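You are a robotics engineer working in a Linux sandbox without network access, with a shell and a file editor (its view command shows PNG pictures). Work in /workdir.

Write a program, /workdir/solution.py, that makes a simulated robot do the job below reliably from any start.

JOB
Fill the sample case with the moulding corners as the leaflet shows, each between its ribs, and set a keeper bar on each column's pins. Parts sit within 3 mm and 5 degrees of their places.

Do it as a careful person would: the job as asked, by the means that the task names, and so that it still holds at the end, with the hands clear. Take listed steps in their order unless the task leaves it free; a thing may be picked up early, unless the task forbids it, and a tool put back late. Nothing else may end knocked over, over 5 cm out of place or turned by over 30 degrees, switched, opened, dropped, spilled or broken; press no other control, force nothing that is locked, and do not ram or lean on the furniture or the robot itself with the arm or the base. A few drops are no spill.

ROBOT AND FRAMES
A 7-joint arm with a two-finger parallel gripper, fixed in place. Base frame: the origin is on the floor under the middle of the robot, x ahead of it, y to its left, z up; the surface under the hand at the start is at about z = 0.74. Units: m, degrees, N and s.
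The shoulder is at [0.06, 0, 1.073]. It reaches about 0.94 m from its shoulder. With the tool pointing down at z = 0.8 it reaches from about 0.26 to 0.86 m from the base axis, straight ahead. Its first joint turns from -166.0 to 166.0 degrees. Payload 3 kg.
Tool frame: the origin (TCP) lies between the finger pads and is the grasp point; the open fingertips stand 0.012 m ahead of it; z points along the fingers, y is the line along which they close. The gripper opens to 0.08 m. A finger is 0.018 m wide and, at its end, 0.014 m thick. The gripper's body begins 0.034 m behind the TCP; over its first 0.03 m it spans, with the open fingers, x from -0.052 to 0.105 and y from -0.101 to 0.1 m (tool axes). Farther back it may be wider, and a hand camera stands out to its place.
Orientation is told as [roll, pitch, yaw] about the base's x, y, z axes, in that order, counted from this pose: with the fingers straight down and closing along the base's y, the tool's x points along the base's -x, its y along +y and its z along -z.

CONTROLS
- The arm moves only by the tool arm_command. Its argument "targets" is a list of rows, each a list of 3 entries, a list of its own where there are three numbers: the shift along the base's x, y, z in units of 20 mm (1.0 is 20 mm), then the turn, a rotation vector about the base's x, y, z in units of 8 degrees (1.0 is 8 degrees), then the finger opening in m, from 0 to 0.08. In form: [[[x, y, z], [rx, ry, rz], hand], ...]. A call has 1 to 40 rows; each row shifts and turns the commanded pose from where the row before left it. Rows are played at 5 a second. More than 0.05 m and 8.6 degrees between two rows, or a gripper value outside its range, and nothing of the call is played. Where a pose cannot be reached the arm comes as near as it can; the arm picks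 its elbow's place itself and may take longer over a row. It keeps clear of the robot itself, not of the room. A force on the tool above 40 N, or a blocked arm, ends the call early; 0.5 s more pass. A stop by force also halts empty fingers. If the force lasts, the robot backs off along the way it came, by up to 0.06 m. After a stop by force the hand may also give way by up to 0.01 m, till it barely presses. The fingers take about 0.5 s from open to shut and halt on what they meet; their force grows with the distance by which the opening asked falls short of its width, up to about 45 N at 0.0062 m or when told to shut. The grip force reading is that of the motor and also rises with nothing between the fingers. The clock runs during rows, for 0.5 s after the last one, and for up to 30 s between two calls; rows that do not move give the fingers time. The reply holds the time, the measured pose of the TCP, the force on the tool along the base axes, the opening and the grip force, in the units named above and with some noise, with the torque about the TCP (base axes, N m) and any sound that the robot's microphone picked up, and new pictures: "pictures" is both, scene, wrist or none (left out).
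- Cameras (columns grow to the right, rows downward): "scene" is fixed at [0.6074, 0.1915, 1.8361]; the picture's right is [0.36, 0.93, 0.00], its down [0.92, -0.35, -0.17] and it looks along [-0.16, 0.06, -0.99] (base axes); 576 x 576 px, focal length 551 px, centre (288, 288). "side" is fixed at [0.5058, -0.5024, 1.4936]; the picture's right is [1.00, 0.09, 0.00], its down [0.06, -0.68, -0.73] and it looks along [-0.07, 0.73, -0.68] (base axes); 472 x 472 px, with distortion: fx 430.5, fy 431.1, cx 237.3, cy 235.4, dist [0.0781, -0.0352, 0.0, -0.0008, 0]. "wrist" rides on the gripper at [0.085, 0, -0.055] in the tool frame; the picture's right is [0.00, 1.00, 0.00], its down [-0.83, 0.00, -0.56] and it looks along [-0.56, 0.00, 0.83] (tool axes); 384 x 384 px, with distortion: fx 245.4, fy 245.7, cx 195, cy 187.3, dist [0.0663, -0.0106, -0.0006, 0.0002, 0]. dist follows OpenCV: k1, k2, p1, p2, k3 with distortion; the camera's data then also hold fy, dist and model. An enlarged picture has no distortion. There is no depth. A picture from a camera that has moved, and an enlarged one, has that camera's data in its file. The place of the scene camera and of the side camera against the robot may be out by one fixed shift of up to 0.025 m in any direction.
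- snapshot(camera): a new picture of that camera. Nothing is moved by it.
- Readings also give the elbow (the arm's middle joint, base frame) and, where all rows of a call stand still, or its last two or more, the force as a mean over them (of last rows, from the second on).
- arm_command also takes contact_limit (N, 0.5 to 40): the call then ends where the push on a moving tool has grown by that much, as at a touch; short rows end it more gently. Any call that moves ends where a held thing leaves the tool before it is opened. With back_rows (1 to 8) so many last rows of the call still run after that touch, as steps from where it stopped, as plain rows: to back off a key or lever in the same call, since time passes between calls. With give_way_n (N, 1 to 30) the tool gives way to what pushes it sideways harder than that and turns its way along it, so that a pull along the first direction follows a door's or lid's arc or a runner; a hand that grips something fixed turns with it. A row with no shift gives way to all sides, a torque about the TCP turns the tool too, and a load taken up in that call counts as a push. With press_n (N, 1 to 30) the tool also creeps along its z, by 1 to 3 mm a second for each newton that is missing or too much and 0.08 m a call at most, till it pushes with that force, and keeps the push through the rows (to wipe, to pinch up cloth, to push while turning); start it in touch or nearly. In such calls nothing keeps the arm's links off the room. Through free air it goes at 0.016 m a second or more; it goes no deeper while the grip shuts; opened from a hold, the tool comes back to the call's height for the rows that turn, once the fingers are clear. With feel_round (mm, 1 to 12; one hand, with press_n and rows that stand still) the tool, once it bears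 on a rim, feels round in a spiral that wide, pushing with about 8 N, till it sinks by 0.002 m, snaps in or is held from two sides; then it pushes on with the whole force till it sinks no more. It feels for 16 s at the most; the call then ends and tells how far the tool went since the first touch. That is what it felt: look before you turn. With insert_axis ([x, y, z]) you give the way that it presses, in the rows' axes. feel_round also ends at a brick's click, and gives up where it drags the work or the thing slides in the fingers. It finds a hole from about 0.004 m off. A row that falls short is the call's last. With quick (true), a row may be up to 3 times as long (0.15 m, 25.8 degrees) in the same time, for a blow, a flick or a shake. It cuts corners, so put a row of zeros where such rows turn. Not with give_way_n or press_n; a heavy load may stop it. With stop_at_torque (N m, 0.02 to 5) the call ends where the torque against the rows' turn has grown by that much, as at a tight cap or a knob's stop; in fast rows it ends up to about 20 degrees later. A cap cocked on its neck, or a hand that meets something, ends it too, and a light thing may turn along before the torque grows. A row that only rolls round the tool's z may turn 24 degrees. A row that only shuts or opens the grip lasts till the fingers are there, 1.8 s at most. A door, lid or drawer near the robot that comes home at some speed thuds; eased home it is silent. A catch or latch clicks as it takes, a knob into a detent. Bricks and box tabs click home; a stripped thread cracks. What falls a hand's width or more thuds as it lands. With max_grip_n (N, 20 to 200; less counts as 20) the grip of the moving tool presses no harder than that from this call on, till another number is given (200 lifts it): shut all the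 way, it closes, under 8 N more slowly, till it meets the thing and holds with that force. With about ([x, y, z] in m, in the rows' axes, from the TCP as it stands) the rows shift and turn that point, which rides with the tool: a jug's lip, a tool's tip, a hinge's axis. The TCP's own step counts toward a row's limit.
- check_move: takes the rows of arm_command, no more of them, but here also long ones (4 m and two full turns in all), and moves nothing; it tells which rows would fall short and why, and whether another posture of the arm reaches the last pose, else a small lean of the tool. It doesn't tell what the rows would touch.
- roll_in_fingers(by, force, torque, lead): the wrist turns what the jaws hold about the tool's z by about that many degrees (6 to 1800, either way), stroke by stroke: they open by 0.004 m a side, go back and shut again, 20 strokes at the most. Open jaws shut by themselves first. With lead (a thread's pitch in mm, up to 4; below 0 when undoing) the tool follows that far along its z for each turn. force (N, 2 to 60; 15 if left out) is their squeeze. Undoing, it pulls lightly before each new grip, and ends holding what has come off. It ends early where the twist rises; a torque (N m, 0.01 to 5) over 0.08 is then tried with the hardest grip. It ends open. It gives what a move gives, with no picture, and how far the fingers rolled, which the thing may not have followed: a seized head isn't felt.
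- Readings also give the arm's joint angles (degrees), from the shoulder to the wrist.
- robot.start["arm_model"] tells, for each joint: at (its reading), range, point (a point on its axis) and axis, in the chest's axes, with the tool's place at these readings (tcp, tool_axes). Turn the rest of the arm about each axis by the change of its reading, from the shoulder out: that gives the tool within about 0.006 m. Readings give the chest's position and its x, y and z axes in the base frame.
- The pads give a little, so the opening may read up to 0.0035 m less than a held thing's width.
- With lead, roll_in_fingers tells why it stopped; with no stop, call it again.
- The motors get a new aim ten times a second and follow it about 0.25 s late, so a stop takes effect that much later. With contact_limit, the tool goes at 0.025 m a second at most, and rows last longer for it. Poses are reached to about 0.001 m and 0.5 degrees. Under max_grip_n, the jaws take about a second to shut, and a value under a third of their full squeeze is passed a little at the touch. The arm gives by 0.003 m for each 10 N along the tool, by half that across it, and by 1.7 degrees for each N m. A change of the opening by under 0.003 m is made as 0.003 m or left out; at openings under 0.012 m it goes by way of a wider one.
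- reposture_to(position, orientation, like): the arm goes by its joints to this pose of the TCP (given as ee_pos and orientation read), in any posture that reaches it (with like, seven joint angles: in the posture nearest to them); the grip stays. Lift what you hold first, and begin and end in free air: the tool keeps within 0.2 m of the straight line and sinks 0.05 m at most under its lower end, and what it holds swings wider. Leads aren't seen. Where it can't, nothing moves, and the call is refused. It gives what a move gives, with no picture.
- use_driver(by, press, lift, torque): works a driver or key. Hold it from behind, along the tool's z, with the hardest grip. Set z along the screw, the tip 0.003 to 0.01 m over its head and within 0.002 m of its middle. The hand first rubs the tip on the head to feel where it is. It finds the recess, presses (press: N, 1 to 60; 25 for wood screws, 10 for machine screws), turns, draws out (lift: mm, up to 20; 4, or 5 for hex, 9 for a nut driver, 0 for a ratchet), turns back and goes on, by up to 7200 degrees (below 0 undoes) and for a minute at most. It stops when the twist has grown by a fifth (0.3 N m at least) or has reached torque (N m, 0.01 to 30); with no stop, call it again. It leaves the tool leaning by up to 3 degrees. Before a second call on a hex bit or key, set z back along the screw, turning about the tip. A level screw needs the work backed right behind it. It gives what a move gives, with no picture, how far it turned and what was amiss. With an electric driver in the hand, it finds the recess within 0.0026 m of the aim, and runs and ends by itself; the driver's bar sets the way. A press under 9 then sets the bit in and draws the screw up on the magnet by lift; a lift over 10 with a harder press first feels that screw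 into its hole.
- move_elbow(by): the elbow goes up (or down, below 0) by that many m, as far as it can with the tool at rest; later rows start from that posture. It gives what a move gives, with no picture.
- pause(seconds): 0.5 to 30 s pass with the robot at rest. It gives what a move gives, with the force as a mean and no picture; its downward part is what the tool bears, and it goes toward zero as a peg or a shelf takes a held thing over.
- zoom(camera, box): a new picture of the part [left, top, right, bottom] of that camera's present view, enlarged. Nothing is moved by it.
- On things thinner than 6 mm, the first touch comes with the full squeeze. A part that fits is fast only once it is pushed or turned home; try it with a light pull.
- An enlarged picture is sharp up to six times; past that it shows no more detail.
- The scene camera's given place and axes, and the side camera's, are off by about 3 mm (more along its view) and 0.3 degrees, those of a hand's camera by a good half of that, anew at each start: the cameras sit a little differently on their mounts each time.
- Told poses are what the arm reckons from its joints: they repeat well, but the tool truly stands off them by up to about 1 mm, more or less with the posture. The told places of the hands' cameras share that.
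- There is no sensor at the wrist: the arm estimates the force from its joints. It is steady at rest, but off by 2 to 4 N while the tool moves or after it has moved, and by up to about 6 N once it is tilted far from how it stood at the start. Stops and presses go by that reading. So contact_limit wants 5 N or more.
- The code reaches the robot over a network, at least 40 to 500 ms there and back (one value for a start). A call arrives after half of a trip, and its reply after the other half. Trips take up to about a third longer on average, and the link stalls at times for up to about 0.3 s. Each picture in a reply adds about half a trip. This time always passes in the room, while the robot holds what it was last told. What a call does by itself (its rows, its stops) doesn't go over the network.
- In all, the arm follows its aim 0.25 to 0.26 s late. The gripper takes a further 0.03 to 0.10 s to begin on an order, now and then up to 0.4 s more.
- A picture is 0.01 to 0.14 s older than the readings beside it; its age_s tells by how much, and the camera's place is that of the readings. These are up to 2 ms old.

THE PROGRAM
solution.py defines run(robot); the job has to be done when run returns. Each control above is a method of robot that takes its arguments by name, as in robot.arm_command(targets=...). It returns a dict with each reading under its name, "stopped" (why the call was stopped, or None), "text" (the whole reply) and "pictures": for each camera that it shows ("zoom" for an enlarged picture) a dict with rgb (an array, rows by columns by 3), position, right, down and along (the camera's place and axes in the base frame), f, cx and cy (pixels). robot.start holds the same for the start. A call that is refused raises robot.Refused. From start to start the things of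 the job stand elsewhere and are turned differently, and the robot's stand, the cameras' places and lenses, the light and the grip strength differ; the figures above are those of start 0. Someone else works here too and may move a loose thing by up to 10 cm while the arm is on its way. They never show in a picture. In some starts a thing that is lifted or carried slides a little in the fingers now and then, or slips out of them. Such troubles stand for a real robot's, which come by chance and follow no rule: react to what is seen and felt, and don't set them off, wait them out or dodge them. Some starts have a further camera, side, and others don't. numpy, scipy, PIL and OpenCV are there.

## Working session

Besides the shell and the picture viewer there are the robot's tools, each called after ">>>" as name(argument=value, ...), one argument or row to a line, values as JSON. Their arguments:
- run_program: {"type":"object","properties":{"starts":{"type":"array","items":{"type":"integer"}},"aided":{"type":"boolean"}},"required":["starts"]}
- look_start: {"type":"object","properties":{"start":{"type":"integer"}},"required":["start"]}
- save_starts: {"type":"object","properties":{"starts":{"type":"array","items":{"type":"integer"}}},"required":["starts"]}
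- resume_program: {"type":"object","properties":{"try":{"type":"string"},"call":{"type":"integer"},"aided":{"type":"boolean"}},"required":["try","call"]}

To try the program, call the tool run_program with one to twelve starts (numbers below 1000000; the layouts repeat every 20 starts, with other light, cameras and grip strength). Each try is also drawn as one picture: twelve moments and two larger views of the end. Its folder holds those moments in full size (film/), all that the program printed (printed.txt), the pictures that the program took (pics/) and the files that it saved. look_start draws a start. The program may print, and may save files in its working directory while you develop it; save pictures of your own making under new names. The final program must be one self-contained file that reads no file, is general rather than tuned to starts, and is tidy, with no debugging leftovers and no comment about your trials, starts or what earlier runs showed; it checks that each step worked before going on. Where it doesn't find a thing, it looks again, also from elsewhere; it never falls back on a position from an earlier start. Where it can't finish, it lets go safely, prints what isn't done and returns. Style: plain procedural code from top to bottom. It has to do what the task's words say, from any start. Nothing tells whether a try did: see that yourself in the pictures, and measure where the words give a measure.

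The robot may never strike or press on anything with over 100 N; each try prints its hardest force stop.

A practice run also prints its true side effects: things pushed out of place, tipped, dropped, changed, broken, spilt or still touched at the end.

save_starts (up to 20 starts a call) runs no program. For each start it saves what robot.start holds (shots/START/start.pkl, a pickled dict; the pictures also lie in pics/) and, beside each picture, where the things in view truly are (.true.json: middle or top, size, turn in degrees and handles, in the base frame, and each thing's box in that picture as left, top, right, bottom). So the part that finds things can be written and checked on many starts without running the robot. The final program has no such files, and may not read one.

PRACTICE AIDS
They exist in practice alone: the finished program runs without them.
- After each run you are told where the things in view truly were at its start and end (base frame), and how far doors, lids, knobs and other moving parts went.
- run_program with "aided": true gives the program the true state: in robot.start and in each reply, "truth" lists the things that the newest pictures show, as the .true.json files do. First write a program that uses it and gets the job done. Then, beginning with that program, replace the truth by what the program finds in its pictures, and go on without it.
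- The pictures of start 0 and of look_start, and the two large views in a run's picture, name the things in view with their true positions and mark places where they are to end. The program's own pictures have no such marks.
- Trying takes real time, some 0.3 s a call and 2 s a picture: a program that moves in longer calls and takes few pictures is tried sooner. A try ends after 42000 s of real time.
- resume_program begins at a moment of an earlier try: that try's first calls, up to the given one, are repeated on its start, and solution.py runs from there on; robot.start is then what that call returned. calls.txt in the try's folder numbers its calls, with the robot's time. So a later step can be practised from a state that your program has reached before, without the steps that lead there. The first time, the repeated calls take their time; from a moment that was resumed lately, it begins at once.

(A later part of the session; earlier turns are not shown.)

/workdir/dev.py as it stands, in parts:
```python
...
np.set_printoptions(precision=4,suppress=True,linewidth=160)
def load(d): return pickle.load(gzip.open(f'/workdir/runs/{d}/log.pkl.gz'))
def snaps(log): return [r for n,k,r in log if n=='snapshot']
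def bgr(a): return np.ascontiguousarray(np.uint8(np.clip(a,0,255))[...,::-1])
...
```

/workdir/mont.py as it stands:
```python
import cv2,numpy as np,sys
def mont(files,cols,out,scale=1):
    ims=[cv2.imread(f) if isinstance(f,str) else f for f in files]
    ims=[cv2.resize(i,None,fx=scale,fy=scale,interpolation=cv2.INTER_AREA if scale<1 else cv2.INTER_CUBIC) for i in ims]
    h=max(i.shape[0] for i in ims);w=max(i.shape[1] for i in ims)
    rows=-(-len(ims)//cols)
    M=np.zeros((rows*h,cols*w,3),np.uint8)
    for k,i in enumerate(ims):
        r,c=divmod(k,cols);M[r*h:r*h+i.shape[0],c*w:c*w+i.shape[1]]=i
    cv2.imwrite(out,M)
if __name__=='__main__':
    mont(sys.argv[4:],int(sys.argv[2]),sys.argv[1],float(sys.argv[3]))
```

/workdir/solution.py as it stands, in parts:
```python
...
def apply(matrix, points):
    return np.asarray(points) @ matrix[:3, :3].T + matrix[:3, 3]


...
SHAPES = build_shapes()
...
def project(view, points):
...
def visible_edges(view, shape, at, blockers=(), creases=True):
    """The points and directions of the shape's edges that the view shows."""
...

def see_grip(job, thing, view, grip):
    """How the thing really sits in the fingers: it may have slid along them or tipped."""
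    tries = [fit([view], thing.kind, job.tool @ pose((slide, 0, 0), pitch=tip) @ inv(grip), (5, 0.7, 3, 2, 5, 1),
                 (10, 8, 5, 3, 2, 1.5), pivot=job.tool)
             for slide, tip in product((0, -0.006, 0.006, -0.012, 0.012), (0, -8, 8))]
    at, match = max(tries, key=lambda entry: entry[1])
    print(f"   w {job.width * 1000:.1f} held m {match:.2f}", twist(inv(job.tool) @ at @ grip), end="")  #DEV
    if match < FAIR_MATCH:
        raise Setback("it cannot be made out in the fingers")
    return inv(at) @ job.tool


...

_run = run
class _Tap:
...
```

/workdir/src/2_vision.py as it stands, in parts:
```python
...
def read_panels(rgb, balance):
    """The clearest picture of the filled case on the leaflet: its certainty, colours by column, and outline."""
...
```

>>> run_program(
  starts=[4],
  aided=true,
)

```text
start 4: the program ran to its end; ended at 652 s after 333 calls; force stops 0; side effects: none; picture: runs/008_start4/film.png
truly, at the start (base frame, m): flat black corner sample middle [0.231, 0.617, 0.76], turned -45.0 degrees; flat white corner sample middle [0.489, 0.244, 0.76], turned 135.0 degrees; flat gold corner sample middle [0.288, 0.674, 0.76], turned -45.0 degrees; flat red corner sample middle [0.547, 0.302, 0.76], turned -45.0 degrees; flat brown corner sample middle [0.27, 0.805, 0.76], turned -45.0 degrees; keeper bar middle [0.124, 0.777, 0.757], turned -45.0 degrees; round red corner sample middle [0.677, 0.284, 0.76], turned 135.0 degrees; round brown corner sample middle [0.174, 0.56, 0.76], turned -45.0 degrees; round black corner sample middle [0.659, 0.414, 0.76], turned -45.0 degrees; round gold corner sample middle [0.156, 0.691, 0.76], turned -45.0 degrees; round white corner sample middle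 [0.564, 0.171, 0.76], turned 135.0 degrees; keeper bar middle [0.697, 0.204, 0.757], turned -45.0 degrees; stepped white corner sample middle [0.212, 0.746, 0.76], turned -45.0 degrees; stepped gold corner sample middle [0.619, 0.226, 0.76], turned -45.0 degrees; stepped brown corner sample middle [0.342, 0.729, 0.76], turned -45.0 degrees; stepped black corner sample middle [0.101, 0.635, 0.76], turned 135.0 degrees
truly, at the end (base frame, m): flat black corner sample middle [0.413, 0.626, 0.77], turned -45.0 degrees; flat white corner sample middle [0.38, 0.592, 0.77], turned -45.0 degrees; flat gold corner sample middle [0.345, 0.558, 0.77], turned -45.0 degrees; flat red corner sample middle [0.311, 0.524, 0.77], turned -46.0 degrees; flat brown corner sample middle [0.277, 0.49, 0.77], turned -45.0 degrees; keeper bar middle [0.345, 0.557, 0.785], turned -45.0 degrees; round red corner sample middle [0.482, 0.553, 0.77], turned -45.0 degrees; round brown corner sample middle [0.449, 0.519, 0.77], turned -45.0 degrees; round black corner sample middle [0.414, 0.486, 0.77], turned -45.0 degrees; round gold corner sample middle [0.382, 0.452, 0.77], turned -45.0 degrees; round white corner sample middle [0.348, 0.418, 0.77], turned -45.0 degrees; keeper bar middle [0.415, 0.486, 0.785], turned -45.0 degrees; stepped white corner sample middle [0.553, 0.482, 0.77], turned -45.0 degrees; stepped gold corner sample middle [0.519, 0.448, 0.77], turned -45.0 degrees; stepped brown corner sample middle [0.485, 0.415, 0.77], turned -45.0 degrees; stepped black corner sample middle [0.451, 0.381, 0.77], turned -45.0 degrees
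4 [-0.1  0.   0. ] [-0.3  0.2 -0.1]
   check round black corner m 0.36 off 0.8 [ 0.6  0.  -0. ] [-0.1  0.2 -0.2]
   check round gold corner m 0.63 off 0.9 [-0.5  0.  -0.6] [ 0.1 -0.2  0.3]
   check round white corner m 0.58 off 1.2 [-0.9 -0.1  0.8] [-0.6  0.8 -0.1]
   check stepped white corner m 0.60 off 0.5 [ 0.1 -0.2 -0.2] [ 0.2  0.1 -0.1]
   check stepped gold corner m 0.61 off 0.6 [-0.1  0.2 -0.5] [ 0.6  0.1 -0.2]
   check stepped brown corner m 0.42 off 1.0 [ 0.3 -0.6 -0.8] [ 0.4 -0.4  0.1]
   check stepped black corner m 0.30 off 0.9 [-0.3 -0.7 -0.2] [-0.2  0.1  0.1]
   check stepped red corner m 0.62 off 1.2 [-0.1 -0.6 -0.7] [-0.4 -0.5 -0.2]
   check keeper bar for the flat column m 0.81 off 0.7 [ 0.5 -0.2 -0.3] [ 0.  0. -0.]
   check keeper bar for the round column m 0.78 off 0.7 [ 0.1  0.2 -0.3] [ 0.6 -0.1 -0.1]
   check keeper bar for the stepped column m 0.79 off 0.7 [ 0.4  0.3 -0.3] [ 0.1  0.  -0.1]
flat brown corner: it is no longer where it was
   found [-67.8 100.6   0.2] yaw 135.3 tilt 1.0 0.43
   check flat black corner m 0.37 off 0.8 [ 0.1 -0.3 -0.5] [0.4 0.3 0.2]
   check flat white corner m 0.66 off 0.6 [-0.  -0.4 -0.2] [ 0.  -0.2  0.4]
   check flat gold corner m 0.71 off 1.6 [ 0.3 -0.9 -0.5] [-0.7 -1.   0.4]
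   check flat red corner m 0.68 off 2.1 [-0.7 -0.3 -0.1] [ 0.   1.2 -0.9]
   check flat brown corner m 0.38 off 1.3 [-0.8  0.5  0.3] [ 0.5  1.1 -0.6]
   check round red corner m 0.66 off 0.7 [0.1 0.1 0. ] [-0.3  0.5 -0.2]
   check round brown corner m 0.46 off 0.5 [-0.4  0.1  0.2] [-0.3  0.4 -0.2]
   check round black corner m 0.37 off 0.7 [ 0.5 -0.1 -0.2] [-0.3 -0.1 -0. ]
   check round gold corner m 0.62 off 0.8 [-0.4  0.  -0.7] [ 0.4 -0.4  0.2]
   check round white corner m 0.58 off 1.5 [-1.1 -0.1  1. ] [-0.6  0.9 -0.2]
   check stepped white corner m 0.60 off 0.7 [-0.3 -0.5 -0. ] [-0.1  0.3  0. ]
   check stepped gold corner m 0.62 off 0.5 [-0.3  0.1 -0.1] [ 0.1  0.2 -0.2]
   check stepped brown corner m 0.40 off 1.4 [ 0.5 -0.7 -1.1] [ 0.3 -1.2  0.3]
   check stepped black corner m 0.31 off 1.6 [-0.2 -1.1 -0.3] [-0.7 -0.1  0.2]
   check stepped red corner m 0.61 off 1.6 [-0.1 -0.8 -0.6] [-0.7 -0.4 -0.2]
   check keeper bar for the flat column m 0.81 off 0.8 [ 0.7 -0.4 -0.1] [-0.2  0.  -0. ]
   check keeper bar for the round column m 0.77 off 0.6 [ 0.3  0.1 -0.2] [ 0.3  0.  -0.2]
   check keeper bar for the stepped column m 0.76 off 1.1 [ 0.6  0.2 -0.2] [ 0.8  0.2 -0.2]
Done: the 15 corners and the 3 keeper bars are in place.
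```

```bash
cd /workdir; head -150 runs/008_start4/printed.txt
```

```text
calibrated [0.75 0.55 0.6  0.6  0.61] [0.0008 0.0013 0.0015] [0.4153 0.486  0.7627] 45.03
leaflet 0.42 False
leaflet 0.44 True
survey [np.float64(0.63), np.float64(0.85), np.float64(0.81), np.float64(0.87), np.float64(0.78), np.float64(0.84), np.float64(0.67), np.float64(0.74), np.float64(0.69), np.float64(0.84), np.float64(0.75), np.float64(0.65), np.float64(0.64), np.float64(0.58), np.float64(0.64), np.float64(0.83), np.float64(0.78), np.float64(0.73)]
flat black corner [-10.5 222.7 -10.2] yaw 134.9 tilt 0.6 m 0.71 d 1.1 grip [ 7. 42. 18.] -90.0 0.0 0.032
   w 13.1 held m 0.47 [0.  0.2 0.4] [-0.4 -0.5 -0.5]   w 13.1 held m 0.42 [ 0.2 -0.3 -0.5] [0.1 0.5 0.2]
   case m 0.68 [0.1 0.2 0. ] [ 0. -0.  0.] steer 0.8 down [-0.3  0.1  0.5] [-0.  -0.2 -0.1]
   check flat black corner m 0.53 off 0.9 [-0.1 -0.2 -0.6] [ 0.3  0.2 -0.2]
flat white corner [-146.1 -223.1  -10.6] yaw -45.0 tilt 0.4 m 0.81 d 0.4 grip [42.  7. 18.] 180.0 0.0 0.032
   w 13.0 held m 0.51 [ 1.2  0.1 -1.2] [ 0.1  0.  -0.3]   w 13.0 held m 0.52 [ 0.1 -0.2  0.3] [-0.2 -0.1  0.3]
   case m 0.63 [ 0.2  0.1 -0.1] [-0.  0.  0.] steer 0.3 down [-0.  -0.1  1.2] [ 0.1 -0.  -0. ]
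   check flat white corner m 0.75 off 0.9 [-0.6 -0.  -0.6] [ 0.1  0.  -0.1]
flat gold corner [ 69.8 223.5 -10.8] yaw 135.4 tilt 0.2 m 0.80 d 1.0 grip [ 7. 42. 18.] -90.0 0.0 0.032
   w 13.0 held m 0.58 [-0.4  0.6 -1. ] [-0.1  0.4 -0.2]   w 13.0 held m 0.57 [ 0.7 -0.3  0.1] [0.1 0.1 0. ]
   case m 0.66 [ 0.3  0.1 -0.2] [0. 0. 0.] steer 0.7 down [0.2 0.3 1.3] [ 0.  -0.4 -0.2]
   check flat gold corner m 0.74 off 1.1 [-0.  -0.6 -0.5] [-0.2  0.4 -0.1]
flat red corner [ -10.2 -222.5  -11. ] yaw 135.1 tilt 0.1 m 0.76 d 0.7 grip [ 7. 42. 18.] -90.0 0.0 0.032
   w 13.0 held m 0.70 [ 0.5  0.  -1.3] [-0.1  0.4  0. ]   w 13.0 held m 0.60 [ 0.6 -0.2 -0. ] [ 0.3  0.  -0.2]
   case m 0.67 [ 0.   0.1 -0.2] [0. 0. 0.] steer 0.6 down [-0.1  0.   1.5] [ 0.1  0.2 -0.3]
   check flat red corner m 0.75 off 1.2 [-0.2 -0.3 -0.6] [-0.3  0.1 -0.5]
flat brown corner [150.  328.  -10.8] yaw 135.1 tilt 0.4 m 0.86 d 0.3 grip [ 7. 42. 19.] -90.0 10.0 0.032
   w 13.0 held m 0.48 [-0.3  0.  -0.4] [-0.3 -0.  -0.1]   w 13.0 held m 0.38 [ 0.3 -0.2 -0.3] [0.3 0.  0.3]
   case m 0.70 [ 0.2  0.1 -0.1] [-0.  0. -0.] steer 0.7 down [-0.1 -0.2  0.6] [-0.1  0.2  0.2]
   check flat brown corner m 0.53 off 1.4 [ 0.9 -0.9 -0.6] [0.1 0.1 0.5]
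round red corner [  13.4 -328.   -10.2] yaw -45.0 tilt 0.5 m 0.84 d 0.9 grip [42.  9. 18.] 180.0 0.0 0.036
   w 16.9 held m 0.57 [ 0.2  0.1 -0.7] [-0.1  0.5 -0.2]   w 16.9 held m 0.60 [0.  0.1 0.2] [-0.2  0.1 -0. ]
   case m 0.53 [ 0.4  0.1 -0.1] [ 0. -0. -0.] steer 0.7 down [ 0.1 -0.4  0.9] [-0.2 -0.1  0.1]
   check round red corner m 0.71 off 1.0 [ 1.  -0.1 -0.1] [-0.1 -0.1  0.2]
round brown corner [-90.1 223.6 -10. ] yaw 135.0 tilt 0.4 m 0.75 d 0.5 grip [42.  9. 18.] 180.0 0.0 0.036
   w 16.9 held m 0.47 [-0.1 -0.  -0.4] [-0.8  0.3  0.3]   w 16.9 held m 0.50 [-0.5 -0.  -0.1] [ 0.1  0.1 -0. ]
   case m 0.45 [ 0.2  0.2 -0.3] [ 0. -0.  0.] steer 0.6 down [-0.4 -0.6  0.5] [ 0.  -0.3 -0.1]
   check round brown corner m 0.57 off 0.3 [ 0.1 -0.2  0.1] [-0.1  0.1  0. ]
round black corner [ 149.6 -222.3  -11.2] yaw 135.3 tilt 0.3 m 0.68 d 0.8 grip [ 9. 42. 18.] -90.0 0.0 0.036
   w 17.1 held m 0.46 [ 0.3  0.2 -0.9] [ 0.3 -0.   0.3]   w 17.1 held m 0.52 [ 0.3  0.1 -0.6] [-0.3  0.7  0.2]
   case m 0.64 [ 0.4  0.1 -0.2] [ 0. -0.  0.] steer 0.7 down [-0.4 -0.3  1.9] [ 0.   0.2 -0.3]
   check round black corner m 0.45 off 0.9 [ 0.6 -0.   0.5] [-0.5  0.7 -0.3]
round gold corner [-10.  327.8 -10.4] yaw 134.8 tilt 0.3 m 0.71 d 0.8 grip [42.  9. 18.] 180.0 0.0 0.036
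   w 16.9 held m 0.54 [-0.2  0.3 -0.4] [-0.3  0.2 -0.3]   w 16.9 held m 0.63 [ 0.8 -0.4 -0.4] [-0.2  0.1 -0.2]
   case m 0.53 [ 0.3  0.  -0.2] [-0. -0.  0.] steer 0.8 down [-0.4 -0.2  4.8] [-0.1  0.3 -0.3]
   w 16.9 held m 0.53 [-0.2  0.   0.1] [-0.  -0.5  0.5]   w 16.9 held m 0.65 [ 0.4  0.2 -0.2] [-0.3 -0.1 -0. ]
   case m 0.51 [ 0.4 -0.2 -0.1] [-0. -0.  0.] steer 0.5 down [-0.3 -0.   1. ] [-0.1 -0.1  0.3]
   check round gold corner m 0.66 off 0.9 [-0.4  0.  -0.4] [-0.2 -0.1  0.3]
round white corner [-146.2 -328.5   -9.5] yaw -44.8 tilt 0.2 m 0.79 d 0.7 grip [42.  9. 18.] 180.0 0.0 0.036
   w 16.7 held m 0.50 [0.3 0.  0. ] [-0.3  0.6  0.2]   w 16.7 held m 0.63 [-0.4  0.   0.4] [ 0.1  0.  -0. ]
   case m 0.75 [ 0.1  0.  -0.1] [-0.  0. -0.] steer 0.5 down [-0.1 -0.1  4.1] [ 0.1 -0.  -0.3]
   w 16.7 held m 0.57 [ 0.8 -0.2 -0.3] [-0.8 -2.2 -0.2]   w 16.7 held m 0.65 [-0.3 -0.   0. ] [0.1 0.1 0.1]
   case m 0.78 [ 0.4  0.1 -0.1] [-0.  0. -0.] steer 0.6 down [-0.5  0.   5.2] [-0.  -0.2  0. ]
   w 16.7 held m 0.51 [0.2 0.2 0.1] [-0.1 -0.1 -0.1]   w 16.7 held m 0.65 [ 0.1  0.1 -0. ] [ 0.  -0.1  0.1]
   case m 0.77 [ 0.4 -0.1 -0.2] [-0.  0. -0.] steer 0.7 down [-0.1 -0.5  0.4] [ 0.4 -0.   0.1]
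   check round white corner m 0.66 off 0.9 [ 0.1 -0.5  0.8] [-0.2 -0.   0.2]
stepped white corner [ 69.9 328.2  -9.7] yaw 134.9 tilt 0.1 m 0.77 d 0.4 grip [42. 11. 18.] 180.0 0.0 0.04
   w 20.9 held m 0.54 [ 0.2 -0.1  0.4] [-0.1  0.1 -0. ]   w 20.9 held m 0.59 [-0.4  0.1 -0.6] [-0.1  0.   0. ]
   case m 0.54 [-0.   0.2 -0.1] [ 0. -0. -0.] steer 0.6 down [-1.2 -0.6  5.4] [-0.1  0.3 -0.1]
   w 20.9 held m 0.55 [0.3 0.1 0.2] [-0.2 -0.8  0.3]   w 20.9 held m 0.61 [ 0.5 -0.4 -0.2] [-0.1  0.   0. ]
   case m 0.53 [ 0.2  0.3 -0.2] [ 0. -0. -0.] steer 0.7 down [ 0.3 -0.2  0.7] [-0.2 -0.1 -0.1]
   check stepped white corner m 0.71 off 0.8 [ 0.5 -0.4  0.4] [-0.2 -0.1  0. ]
stepped gold corner [ -10.1 -327.7  -10.2] yaw 135.0 tilt 0.1 m 0.74 d 0.7 grip [42. 11. 18.] 180.0 0.0 0.04
   w 20.9 held m 0.55 [ 0.1 -0.1 -0.5] [-0.1  0.4  0.5]   w 20.9 held m 0.56 [ 0.2  0.1 -0. ] [-0.   0.1 -0.1]
   case m 0.55 [ 0.2 -0.2 -0.2] [ 0. -0.  0.] steer 0.4 down [-0.2  0.1  0.7] [ 0.2 -0.   0. ]
   check stepped gold corner m 0.62 off 0.1 [ 0.1 -0.   0. ] [-0.   0.   0.1]
stepped brown corner [150.2 223.  -10.1] yaw 135.0 tilt 0.1 m 0.73 d 0.5 grip [42. 11. 18.] 180.0 0.0 0.04
   w 20.9 held m 0.51 [ 0.1  0.1 -0.1] [-0.3 -0.2  0.3]   w 20.9 held m 0.44 [-0.2 -0.4  0.7] [-1.4  3.3 -0.2]
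   case m 0.58 [ 0.2  0.  -0.3] [-0. -0.  0.] steer 0.4 down [ 0.2 -0.5 -0. ] [-0.1  0.  -0.1]
   check stepped brown corner m 0.56 off 1.0 [-0.1 -0.7 -0.3] [ 0.   0.4 -0. ]
stepped black corner [-145.9  327.8   -9.9] yaw -44.9 tilt 0.3 m 0.71 d 0.5 grip [42. 11. 18.] 180.0 0.0 0.04
   w 20.9 held m 0.46 [-1.2  0.2  0.6] [-0.1 -0.4  0.4]   w 20.9 held m 0.40 [ 0.2 -0.3 -0.3] [-0.1  0.  -0. ]
   case m 0.50 [ 0.2 -0.1 -0.3] [-0. -0.  0.] steer 0.5 down [-0.7 -0.3 -0. ] [ 0.1 -0.   0.2]
   check stepped black corner m 0.49 off 1.1 [-0.5 -0.8 -0.1] [0.  0.5 0.2]
stepped red corner [  69.6 -223.   -10.3] yaw 135.0 tilt 0.1 m 0.77 d 0.5 grip [42. 11. 18.] 180.0 0.0 0.04
   w 20.9 held m 0.57 [-0.3 -0.1  0.3] [-0.2 -0.  -0.1]   w 20.9 held m 0.55 [ 0.1  0.2 -0.1] [-0.2  0.  -0.1]
   case m 0.76 [ 0.1 -0.1 -0.5] [-0. -0.  0.] steer 0.5 down [ 0.1 -0.4  0.5] [ 0.1  0.2 -0.2]
   check stepped red corner m 0.65 off 0.7 [ 0.1 -0.3  0. ] [-0.1  0.3 -0.2]
   check flat black corner m 0.50 off 1.6 [-0.5 -0.  -1. ] [ 0.9  0.4 -0.4]
   check flat white corner m 0.70 off 1.1 [-0.4 -0.6 -0.6] [-0.1  0.1  0.3]
   check flat gold corner m 0.76 off 1.1 [ 0.  -0.5 -0.7] [-0.2 -0.3 -0.2]
   check flat red corner m 0.76 off 1.1 [-0.2 -0.2 -0.4] [-0.1  0.4 -0.5]
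   check flat brown corner m 0.50 off 2.9 [ 0.2 -0.9  2.7] [-3.1  0.7  0.4]
   check round red corner m 0.71 off 0.7 [ 0.3  0.1 -0.3] [ 0.   0.3 -0.2]
   check round brown corner m 0.53 off 0.8 [-0.2 -0.1  0.7] [-0.8  0.6 -0.1]
   check round black corner m 0.43 off 0.8 [0.2 0.1 0.7] [-0.5  0.7 -0.5]
   check round gold corner m 0.63 off 0.9 [-0.6  0.1 -0.4] [ 0.  -0.1  0.2]
   check round white corner m 0.61 off 1.1 [-1.  -0.   0.6] [-0.3  0.6 -0. ]
   check stepped white corner m 0.61 off 0.6 [ 0.  -0.3 -0.1] [ 0.1  0.4 -0.1]
   check stepped gold corner m 0.62 off 0.6 [-0.1  0.3 -0.3] [ 0.6  0.3 -0.2]
   check stepped brown corner m 0.59 off 0.7 [ 0.2 -0.3 -0.6] [ 0.6 -0.2 -0. ]
   check stepped black corner m 0.44 off 0.8 [-0.4 -0.6 -0.2] [0.1 0.1 0. ]
   check stepped red corner m 0.63 off 0.9 [-0.2 -0.5 -0.3] [-0.4 -0.1 -0.2]
keeper bar for the flat column [ 1.000e-01  4.122e+02 -1.070e+01] yaw -0.0 tilt 1.5 m 0.95 d 1.2 grip [-73.   0.  13.] 0.0 0.0 0.031
   w 12.1 held m 0.79 [-0.4  0.5 -0.1] [-0.4  0.3  0. ]   w 12.1 held m 0.83 [-0.  -0.5 -0.3] [ 0.  -0.3 -0. ]
   case m 0.62 [-0.2  0.2 -0.2] [-0. -0.  0.] steer 1.0 down [ 0.7 -0.3  0.1] [-0.1 -0.2 -0.1]
   check keeper bar for the flat column m 0.86 off 0.6 [ 0.5 -0.2  0.1] [0. 0. 0.]
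keeper bar for the round column [-2.000e-01 -3.981e+02 -1.040e+01] yaw -0.0 tilt 0.6 m 0.92 d 0.5 grip [-73.   0.  13.] 0.0 0.0 0.023
   w 12.1 held m 0.69 [ 0.2 -0.2 -0. ] [-0.2 -0.2  0.1]   w 12.1 held m 0.75 [ 0.1  0.3 -0.3] [-0.3 -0.1 -0. ]
   case m 0.48 [-0.3  0.1 -0. ] [ 0.  0. -0.] steer 0.5 down [ 0.3  0.2 -0.3] [-0.2 -0.2 -0.1]
   check keeper bar for the round column m 0.85 off 0.4 [-0.1  0.1 -0.2] [ 0.1  0.  -0.1]
keeper bar for the stepped column [-3.000e-01 -4.359e+02 -1.090e+01] yaw -0.0 tilt 0.4 m 0.93 d 0.4 grip [-73.   0.  13.] 0.0 0.0 0.031
   w 12.1 held m 0.76 [-0.2 -0.1 -0.1] [ 0.  -0.1 -0.2]   w 12.1 held m 0.78 [-0.   0.1  0.4] [-0.   0.1  0.1]
   case m 0.62 [-0.1  0.1 -0.3] [ 0.  -0.  -0.1] steer 0.4 down [ 0.8  0.5 -0.5] [-0.1 -0.1 -0. ]
   check keeper bar for the stepped column m 0.85 off 0.8 [0.5 0.3 0.1] [-0.   0.1 -0.1]
   check flat black corner m 0.38 off 1.3 [-0.1 -0.2 -0.8] [ 0.7  0.4 -0.2]
   check flat white corner m 0.66 off 1.0 [-0.1 -0.6 -0.1] [-0.3 -0.1  0.4]
   check flat gold corner m 0.73 off 1.6 [ 0.3 -1.  -0.5] [-0.7 -0.8  0.3]
   check flat red corner m 0.68 off 1.5 [-0.4 -0.2 -0.4] [-0.   0.6 -0.7]
   check flat brown corner m 0.44 off 4.2 [-0.1 -0.8  4.1] [-4.4  0.5 -0. ]
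   check round red corner m 0.66 off 0.8 [0.4 0.1 0. ] [-0.2  0.5 -0.2]
   check round brown corner m 0.47 off 0.4 [-0.1  0.   0. ] [-0.3  0.2 -0.1]
   check round black corner m 0.36 off 0.8 [ 0.6  0.  -0. ] [-0.1  0.2 -0.2]
   check round gold corner m 0.63 off 0.9 [-0.5  0.  -0.6] [ 0.1 -0.2  0.3]
   check round white corner m 0.58 off 1.2 [-0.9 -0.1  0.8] [-0.6  0.8 -0.1]
   check stepped white corner m 0.60 off 0.5 [ 0.1 -0.2 -0.2] [ 0.2  0.1 -0.1]
   check stepped gold corner m 0.61 off 0.6 [-0.1  0.2 -0.5] [ 0.6  0.1 -0.2]
   check stepped brown corner m 0.42 off 1.0 [ 0.3 -0.6 -0.8] [ 0.4 -0.4  0.1]
   check stepped black corner m 0.30 off 0.9 [-0.3 -0.7 -0.2] [-0.2  0.1  0.1]
   check stepped red corner m 0.62 off 1.2 [-0.1 -0.6 -0.7] [-0.4 -0.5 -0.2]
   check keeper bar for the flat column m 0.81 off 0.7 [ 0.5 -0.2 -0.3] [ 0.  0. -0.]
   check keeper bar for the round column m 0.78 off 0.7 [ 0.1  0.2 -0.3] [ 0.6 -0.1 -0.1]
   check keeper bar for the stepped column m 0.79 off 0.7 [ 0.4  0.3 -0.3] [ 0.1  0.  -0.1]
flat brown corner: it is no longer where it was
   found [-67.8 100.6   0.2] yaw 135.3 tilt 1.0 0.43
   check flat black corner m 0.37 off 0.8 [ 0.1 -0.3 -0.5] [0.4 0.3 0.2]
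   check flat white corner m 0.66 off 0.6 [-0.  -0.4 -0.2] [ 0.  -0.2  0.4]
   check flat gold corner m 0.71 off 1.6 [ 0.3 -0.9 -0.5] [-0.7 -1.   0.4]
   check flat red corner m 0.68 off 2.1 [-0.7 -0.3 -0.1] [ 0.   1.2 -0.9]
   check flat brown corner m 0.38 off 1.3 [-0.8  0.5  0.3] [ 0.5  1.1 -0.6]
   check round red corner m 0.66 off 0.7 [0.1 0.1 0. ] [-0.3  0.5 -0.2]
   check round brown corner m 0.46 off 0.5 [-0.4  0.1  0.2] [-0.3  0.4 -0.2]
   check round black corner m 0.37 off 0.7 [ 0.5 -0.1 -0.2] [-0.3 -0.1 -0. ]
   check round gold corner m 0.62 off 0.8 [-0.4  0.  -0.7] [ 0.4 -0.4  0.2]
   check round white corner m 0.58 off 1.5 [-1.1 -0.1  1. ] [-0.6  0.9 -0.2]
   check stepped white corner m 0.60 off 0.7 [-0.3 -0.5 -0. ] [-0.1  0.3  0. ]
   check stepped gold corner m 0.62 off 0.5 [-0.3  0.1 -0.1] [ 0.1  0.2 -0.2]
   check stepped brown corner m 0.40 off 1.4 [ 0.5 -0.7 -1.1] [ 0.3 -1.2  0.3]
   check stepped black corner m 0.31 off 1.6 [-0.2 -1.1 -0.3] [-0.7 -0.1  0.2]
   check stepped red corner m 0.61 off 1.6 [-0.1 -0.8 -0.6] [-0.7 -0.4 -0.2]
   check keeper bar for the flat column m 0.81 off 0.8 [ 0.7 -0.4 -0.1] [-0.2  0.  -0. ]
   check keeper bar for the round column m 0.77 off 0.6 [ 0.3  0.1 -0.2] [ 0.3  0.  -0.2]
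   check keeper bar for the stepped column m 0.76 off 1.1 [ 0.6  0.2 -0.2] [ 0.8  0.2 -0.2]
Done: the 15 corners and the 3 keeper bars are in place.
```

View /workdir/runs/008_start4/film.png

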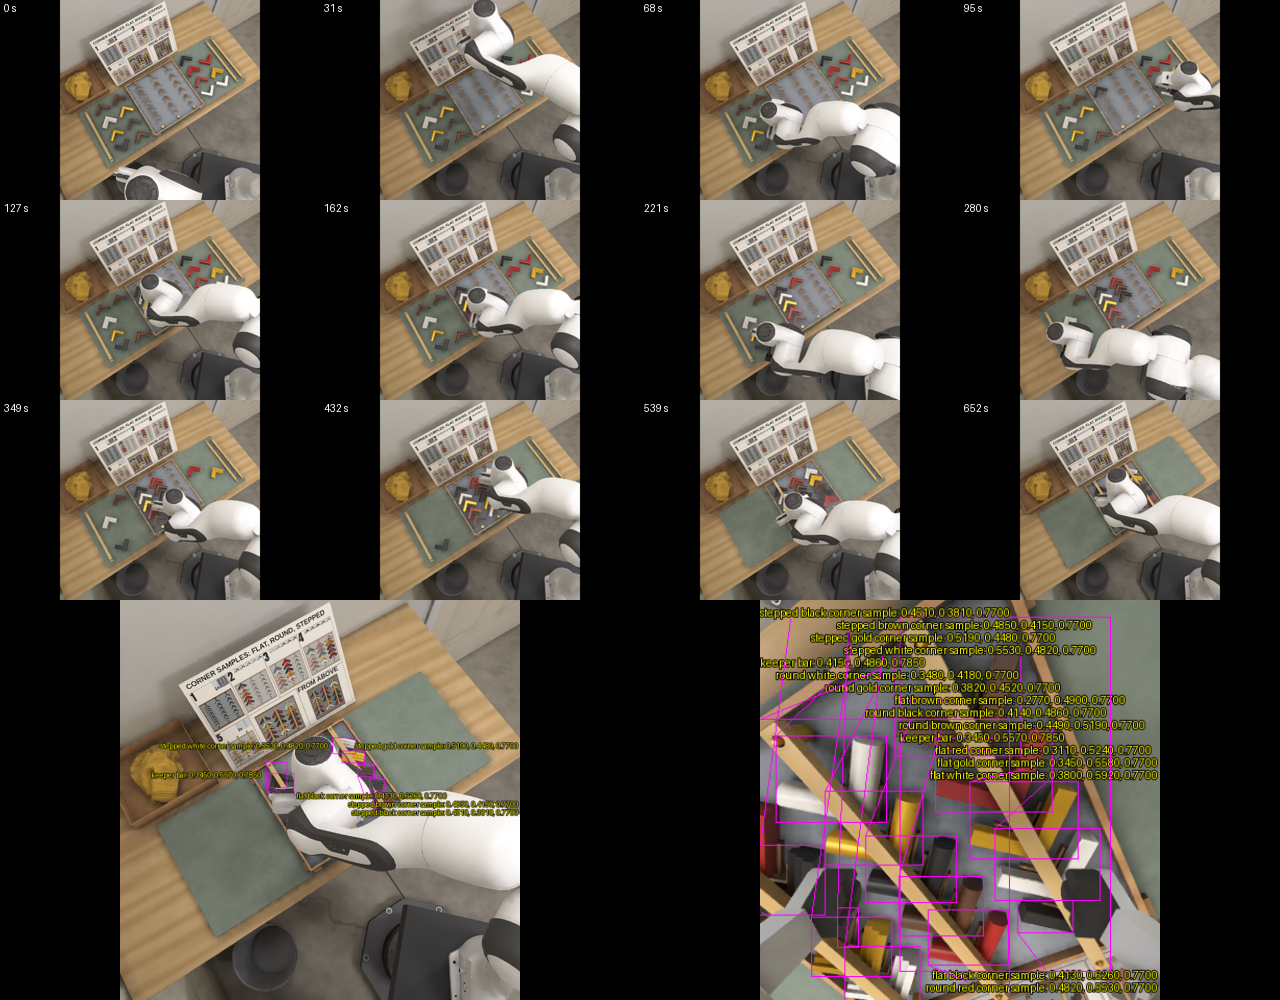

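```bash
cd /workdir && python - <<'EOF'
from dev import *
L=load('008_start4'); prev=None
for i,(n,k,r) in enumerate(L):
    if n=='arm_command':
        if k.get('contact_limit')==7: print(i,'z',round(r['ee_pos'][2]-.762-.0175,4),'before',prev['force'],'after',r['force'],r['moment'],'dt',round(r['time']-prev['time'],1))
        prev=r
print([r for n,k,r in L if k.get('contact_limit')==7][8]['text'][:500])
ims=[]
felt=np.array([128,129,132.]); bal=felt/felt.mean()
for i,(n,k,r) in enumerate(L):
    if n=='zoom':
        for rgb in (L[i-1][2]['pictures']['wrist']['rgb'],r['pictures']['zoom']['rgb']):
            c,col,o=read_panels(rgb,bal); print(round(float(c),2),col,rgb.shape); im=bgr(rgb); cv2.polylines(im,[np.int32(o)],True,(0,255,0)); ims.append(im)
mont(ims,4,'v/c.png')
EOF
```

```text
40 z 0.0011 before [1.4, -0.1, 0.5] after [0.1, -0.7, 1.4] [0.11, 0.24, 0.03] dt 3.2
53 z 0.001 before [0.4, 0.2, 0.3] after [0.3, -0.9, 0.0] [0.19, 0.15, -0.01] dt 3.5
66 z 0.0009 before [-0.9, -0.2, -0.2] after [0.5, 0.0, 1.3] [0.03, 0.36, -0.09] dt 3.2
79 z 0.0007 before [-0.2, 0.6, 0.2] after [-0.6, 0.0, 0.4] [0.06, 0.08, 0.07] dt 3.7
93 z 0.0015 before [0.1, 1.3, -0.4] after [-0.2, 1.2, 1.6] [0.05, 0.04, 0.15] dt 2.9
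105 z 0.001 before [-0.7, -0.1, -0.3] after [-0.7, 0.3, 1.2] [0.15, 0.11, 0.08] dt 3.9
118 z 0.0006 before [0.5, 0.9, 0.7] after [-0.6, -0.1, 0.6] [0.07, 0.03, 0.01] dt 4.0
131 z 0.0009 before [-1.1, -0.1, -0.8] after [-0.9, -1.1, 1.5] [0.18, 0.02, 0.13] dt 3.0
146 z 0.0043 before [0.2, 0.0, 0.1] after [0.3, 0.0, -0.8] [0.16, 0.17, 0.05] dt 2.6
151 z 0.0007 before [-1.0, 0.6, 1.6] after [-0.1, 0.1, 0.4] [0.02, 0.17, 0.14] dt 4.0
165 z 0.0051 before [-0.2, 0.6, 1.1] after [0.3, 0.4, 0.7] [0.28, 0.17, -0.06] dt 2.6
170 z 0.0061 before [0.8, -0.6, 0.6] after [-0.4, -0.1, 0.8] [0.21, 0.12, -0.07] dt 2.9
175 z 0.0012 before [-0.1, -0.5, 0.3] after [-0.3, 0.7, -0.4] [0.08, 0.05, -0.06] dt 4.1
188 z 0.0056 before [0.1, 0.0, 0.3] after [0.1, 1.5, 1.2] [0.03, 0.12, 0.07] dt 3.3
193 z 0.0011 before [-0.2, 1.7, 0.4] after [-1.4, 1.5, 6.4] [-0.02, 0.34, 0.01] dt 4.0
206 z 0.0007 before [-0.2, 2.0, 0.4] after [0.3, 0.6, 1.7] [-0.05, 0.29, 0.16] dt 4.0
221 z 0.0009 before [-0.3, 0.4, 0.7] after [-0.4, 0.2, -0.2] [0.16, 0.18, 0.22] dt 3.4
236 z 0.0008 before [-0.1, 0.3, 0.2] after [-1.2, 0.5, 0.0] [0.06, 0.21, 0.11] dt 3.4
249 z 0.0008 before [0.0, 0.9, 0.2] after [-0.3, 0.6, -0.4] [0.23, 0.2, 0.04] dt 3.8
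275 z 0.0135 before [0.4, 0.7, 0.5] after [0.5, 1.1, 0.5] [0.14, 0.23, 0.07] dt 4.2
291 z 0.0133 before [0.1, 1.2, 0.1] after [-0.5, -0.7, 0.8] [0.26, -0.01, 0.08] dt 4.0
306 z 0.0136 before [-1.6, 1.0, -0.9] after [-0.3, -0.6, 1.2] [0.08, 0.23, 0.07] dt 4.3
time: 294.8
ee_pos: [0.3597, 0.4633, 0.7838]
orientation: [-0.3, -0.7, -0.8]
force: [0.3, 0.0, -0.8]
moment: [0.16, 0.17, 0.05]
gripper_width: 0.0169
grip_force: 39.6
joint angles: [51.1, 30.0, 5.4, 125.5, -8.3, 24.7, 64.1]
elbow: [0.1979, 0.183, 1.3049]
joints allow a turn about the tool's z of: [100.0, -310.0]
chest position: [-0.0001, 0.0, 1.073]
chest axes: [[1.0, 0.0, 0.0], [0.0, 1.0, 0.0], [0.0, 0.0, 1.0]]
stopped in row 9: the force on the tool changed by as much as was asked; the command
0.46 [['black', 'white', 'gold', 'red', 'brown'], ['red', 'brown', 'black', 'gold', 'white'], ['white', 'gold', 'brown', 'black', 'red']] (384, 384, 3)
0.42 [['red', 'black', 'brown', 'gold', 'white'], ['white', 'gold', 'black', 'brown', 'red'], ['brown', 'red', 'gold', 'white', 'black']] (384, 384, 3)
0.42 [['black', 'white', 'gold', 'red', 'brown'], ['red', 'brown', 'black', 'gold', 'white'], ['white', 'gold', 'brown', 'black', 'red']] (384, 384, 3)
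0.44 [['black', 'white', 'gold', 'red', 'brown'], ['red', 'brown', 'black', 'gold', 'white'], ['white', 'gold', 'brown', 'black', 'red']] (384, 384, 3)
```

View /workdir/v/c.png

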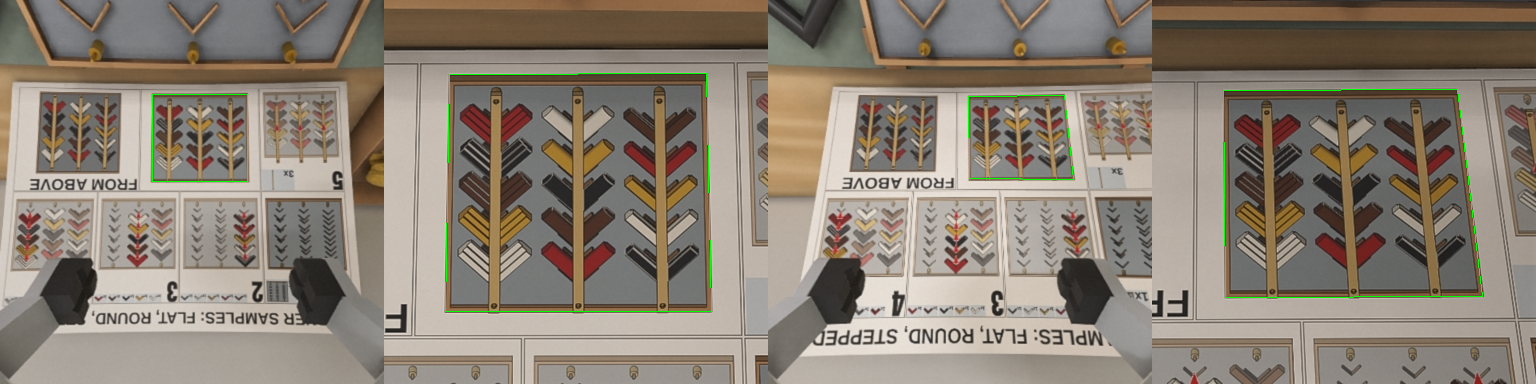

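```bash
cd /workdir && cat > replay.py <<'EOF'
"""Replay a logged run through the code that made it, recording the fits."""
import sys,gzip,pickle,io,contextlib,numpy as np
def replay(d,src=None,hook=('fit',),quiet=True):
    L=pickle.load(gzip.open(f'/workdir/runs/{d}/log.pkl.gz')); G={}
    exec(open(src or f'/workdir/runs/{d}/solution.py').read().split('_run = run')[0],G)
    class End(Exception): pass
    class R:
        start=L[0][2]; i=0
        class Refused(Exception): pass
        def __getattr__(s,name):
            def call(**kw):
                R.i+=1
                if R.i>=len(L) or L[R.i][0]!=name: raise End(R.i)
                return L[R.i][2]
            return call
    rec=[]
    for h in hook:
        def wrap(f=G[h],h=h):
            def g(*a,**k):
                r=f(*a,**k); fr=sys._getframe(1)
                rec.append(dict(fn=h,caller=fr.f_code.co_name,call=R.i,a=a,k=k,r=r,name=getattr(fr.f_locals.get('thing'),'name',None))); return r
            return g
        G[h]=wrap()
    b=G['begin']; jobs=[]
    G['begin']=lambda r:(jobs.append(b(r)),jobs[0])[1]
    try:
        with contextlib.redirect_stdout(io.StringIO() if quiet else sys.stdout): G['run'](R())
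    except End as e: print('diverged at',e,'of',len(L))
    return rec,jobs[0],L
EOF
ls runs/008_start4; cp solution.py runs/008_start4/sol.py; cat > t3.py <<'EOF'
from dev import *
from replay import replay
rec,job,L=replay('008_start4','runs/008_start4/sol.py')
by={}
for e in rec:
    if e['caller']=='see_grip': by.setdefault(e['call'],[]).append(e)
last={}
for c,es in by.items(): last[es[0]['name']]=max(es,key=lambda e:e['r'][1])
ims=[]
for n in ('flat black corner','flat brown corner','round black corner','stepped brown corner','stepped white corner','keeper bar for the round column'):
    e=last[n]; v=e['a'][0][0]; k=2
    img=cv2.resize(bgr(255*(v.rgb/255)**.7),None,fx=k,fy=k,interpolation=cv2.INTER_CUBIC)
    p,_=visible_edges(v,SHAPES[e['a'][1]],e['r'][0])
    for x,y in (project(v,apply(e['r'][0],p))+.5)*k-.5: cv2.circle(img,(int(round(x)),int(round(y))),1,(0,255,0),-1)
    ims.append(img[:620,60:700])
mont(ims,3,'v/c.png')
EOF
python t3.py
```

```text
calls.txt
film
film.png
log.pkl.gz
pics
printed.txt
solution.py
```

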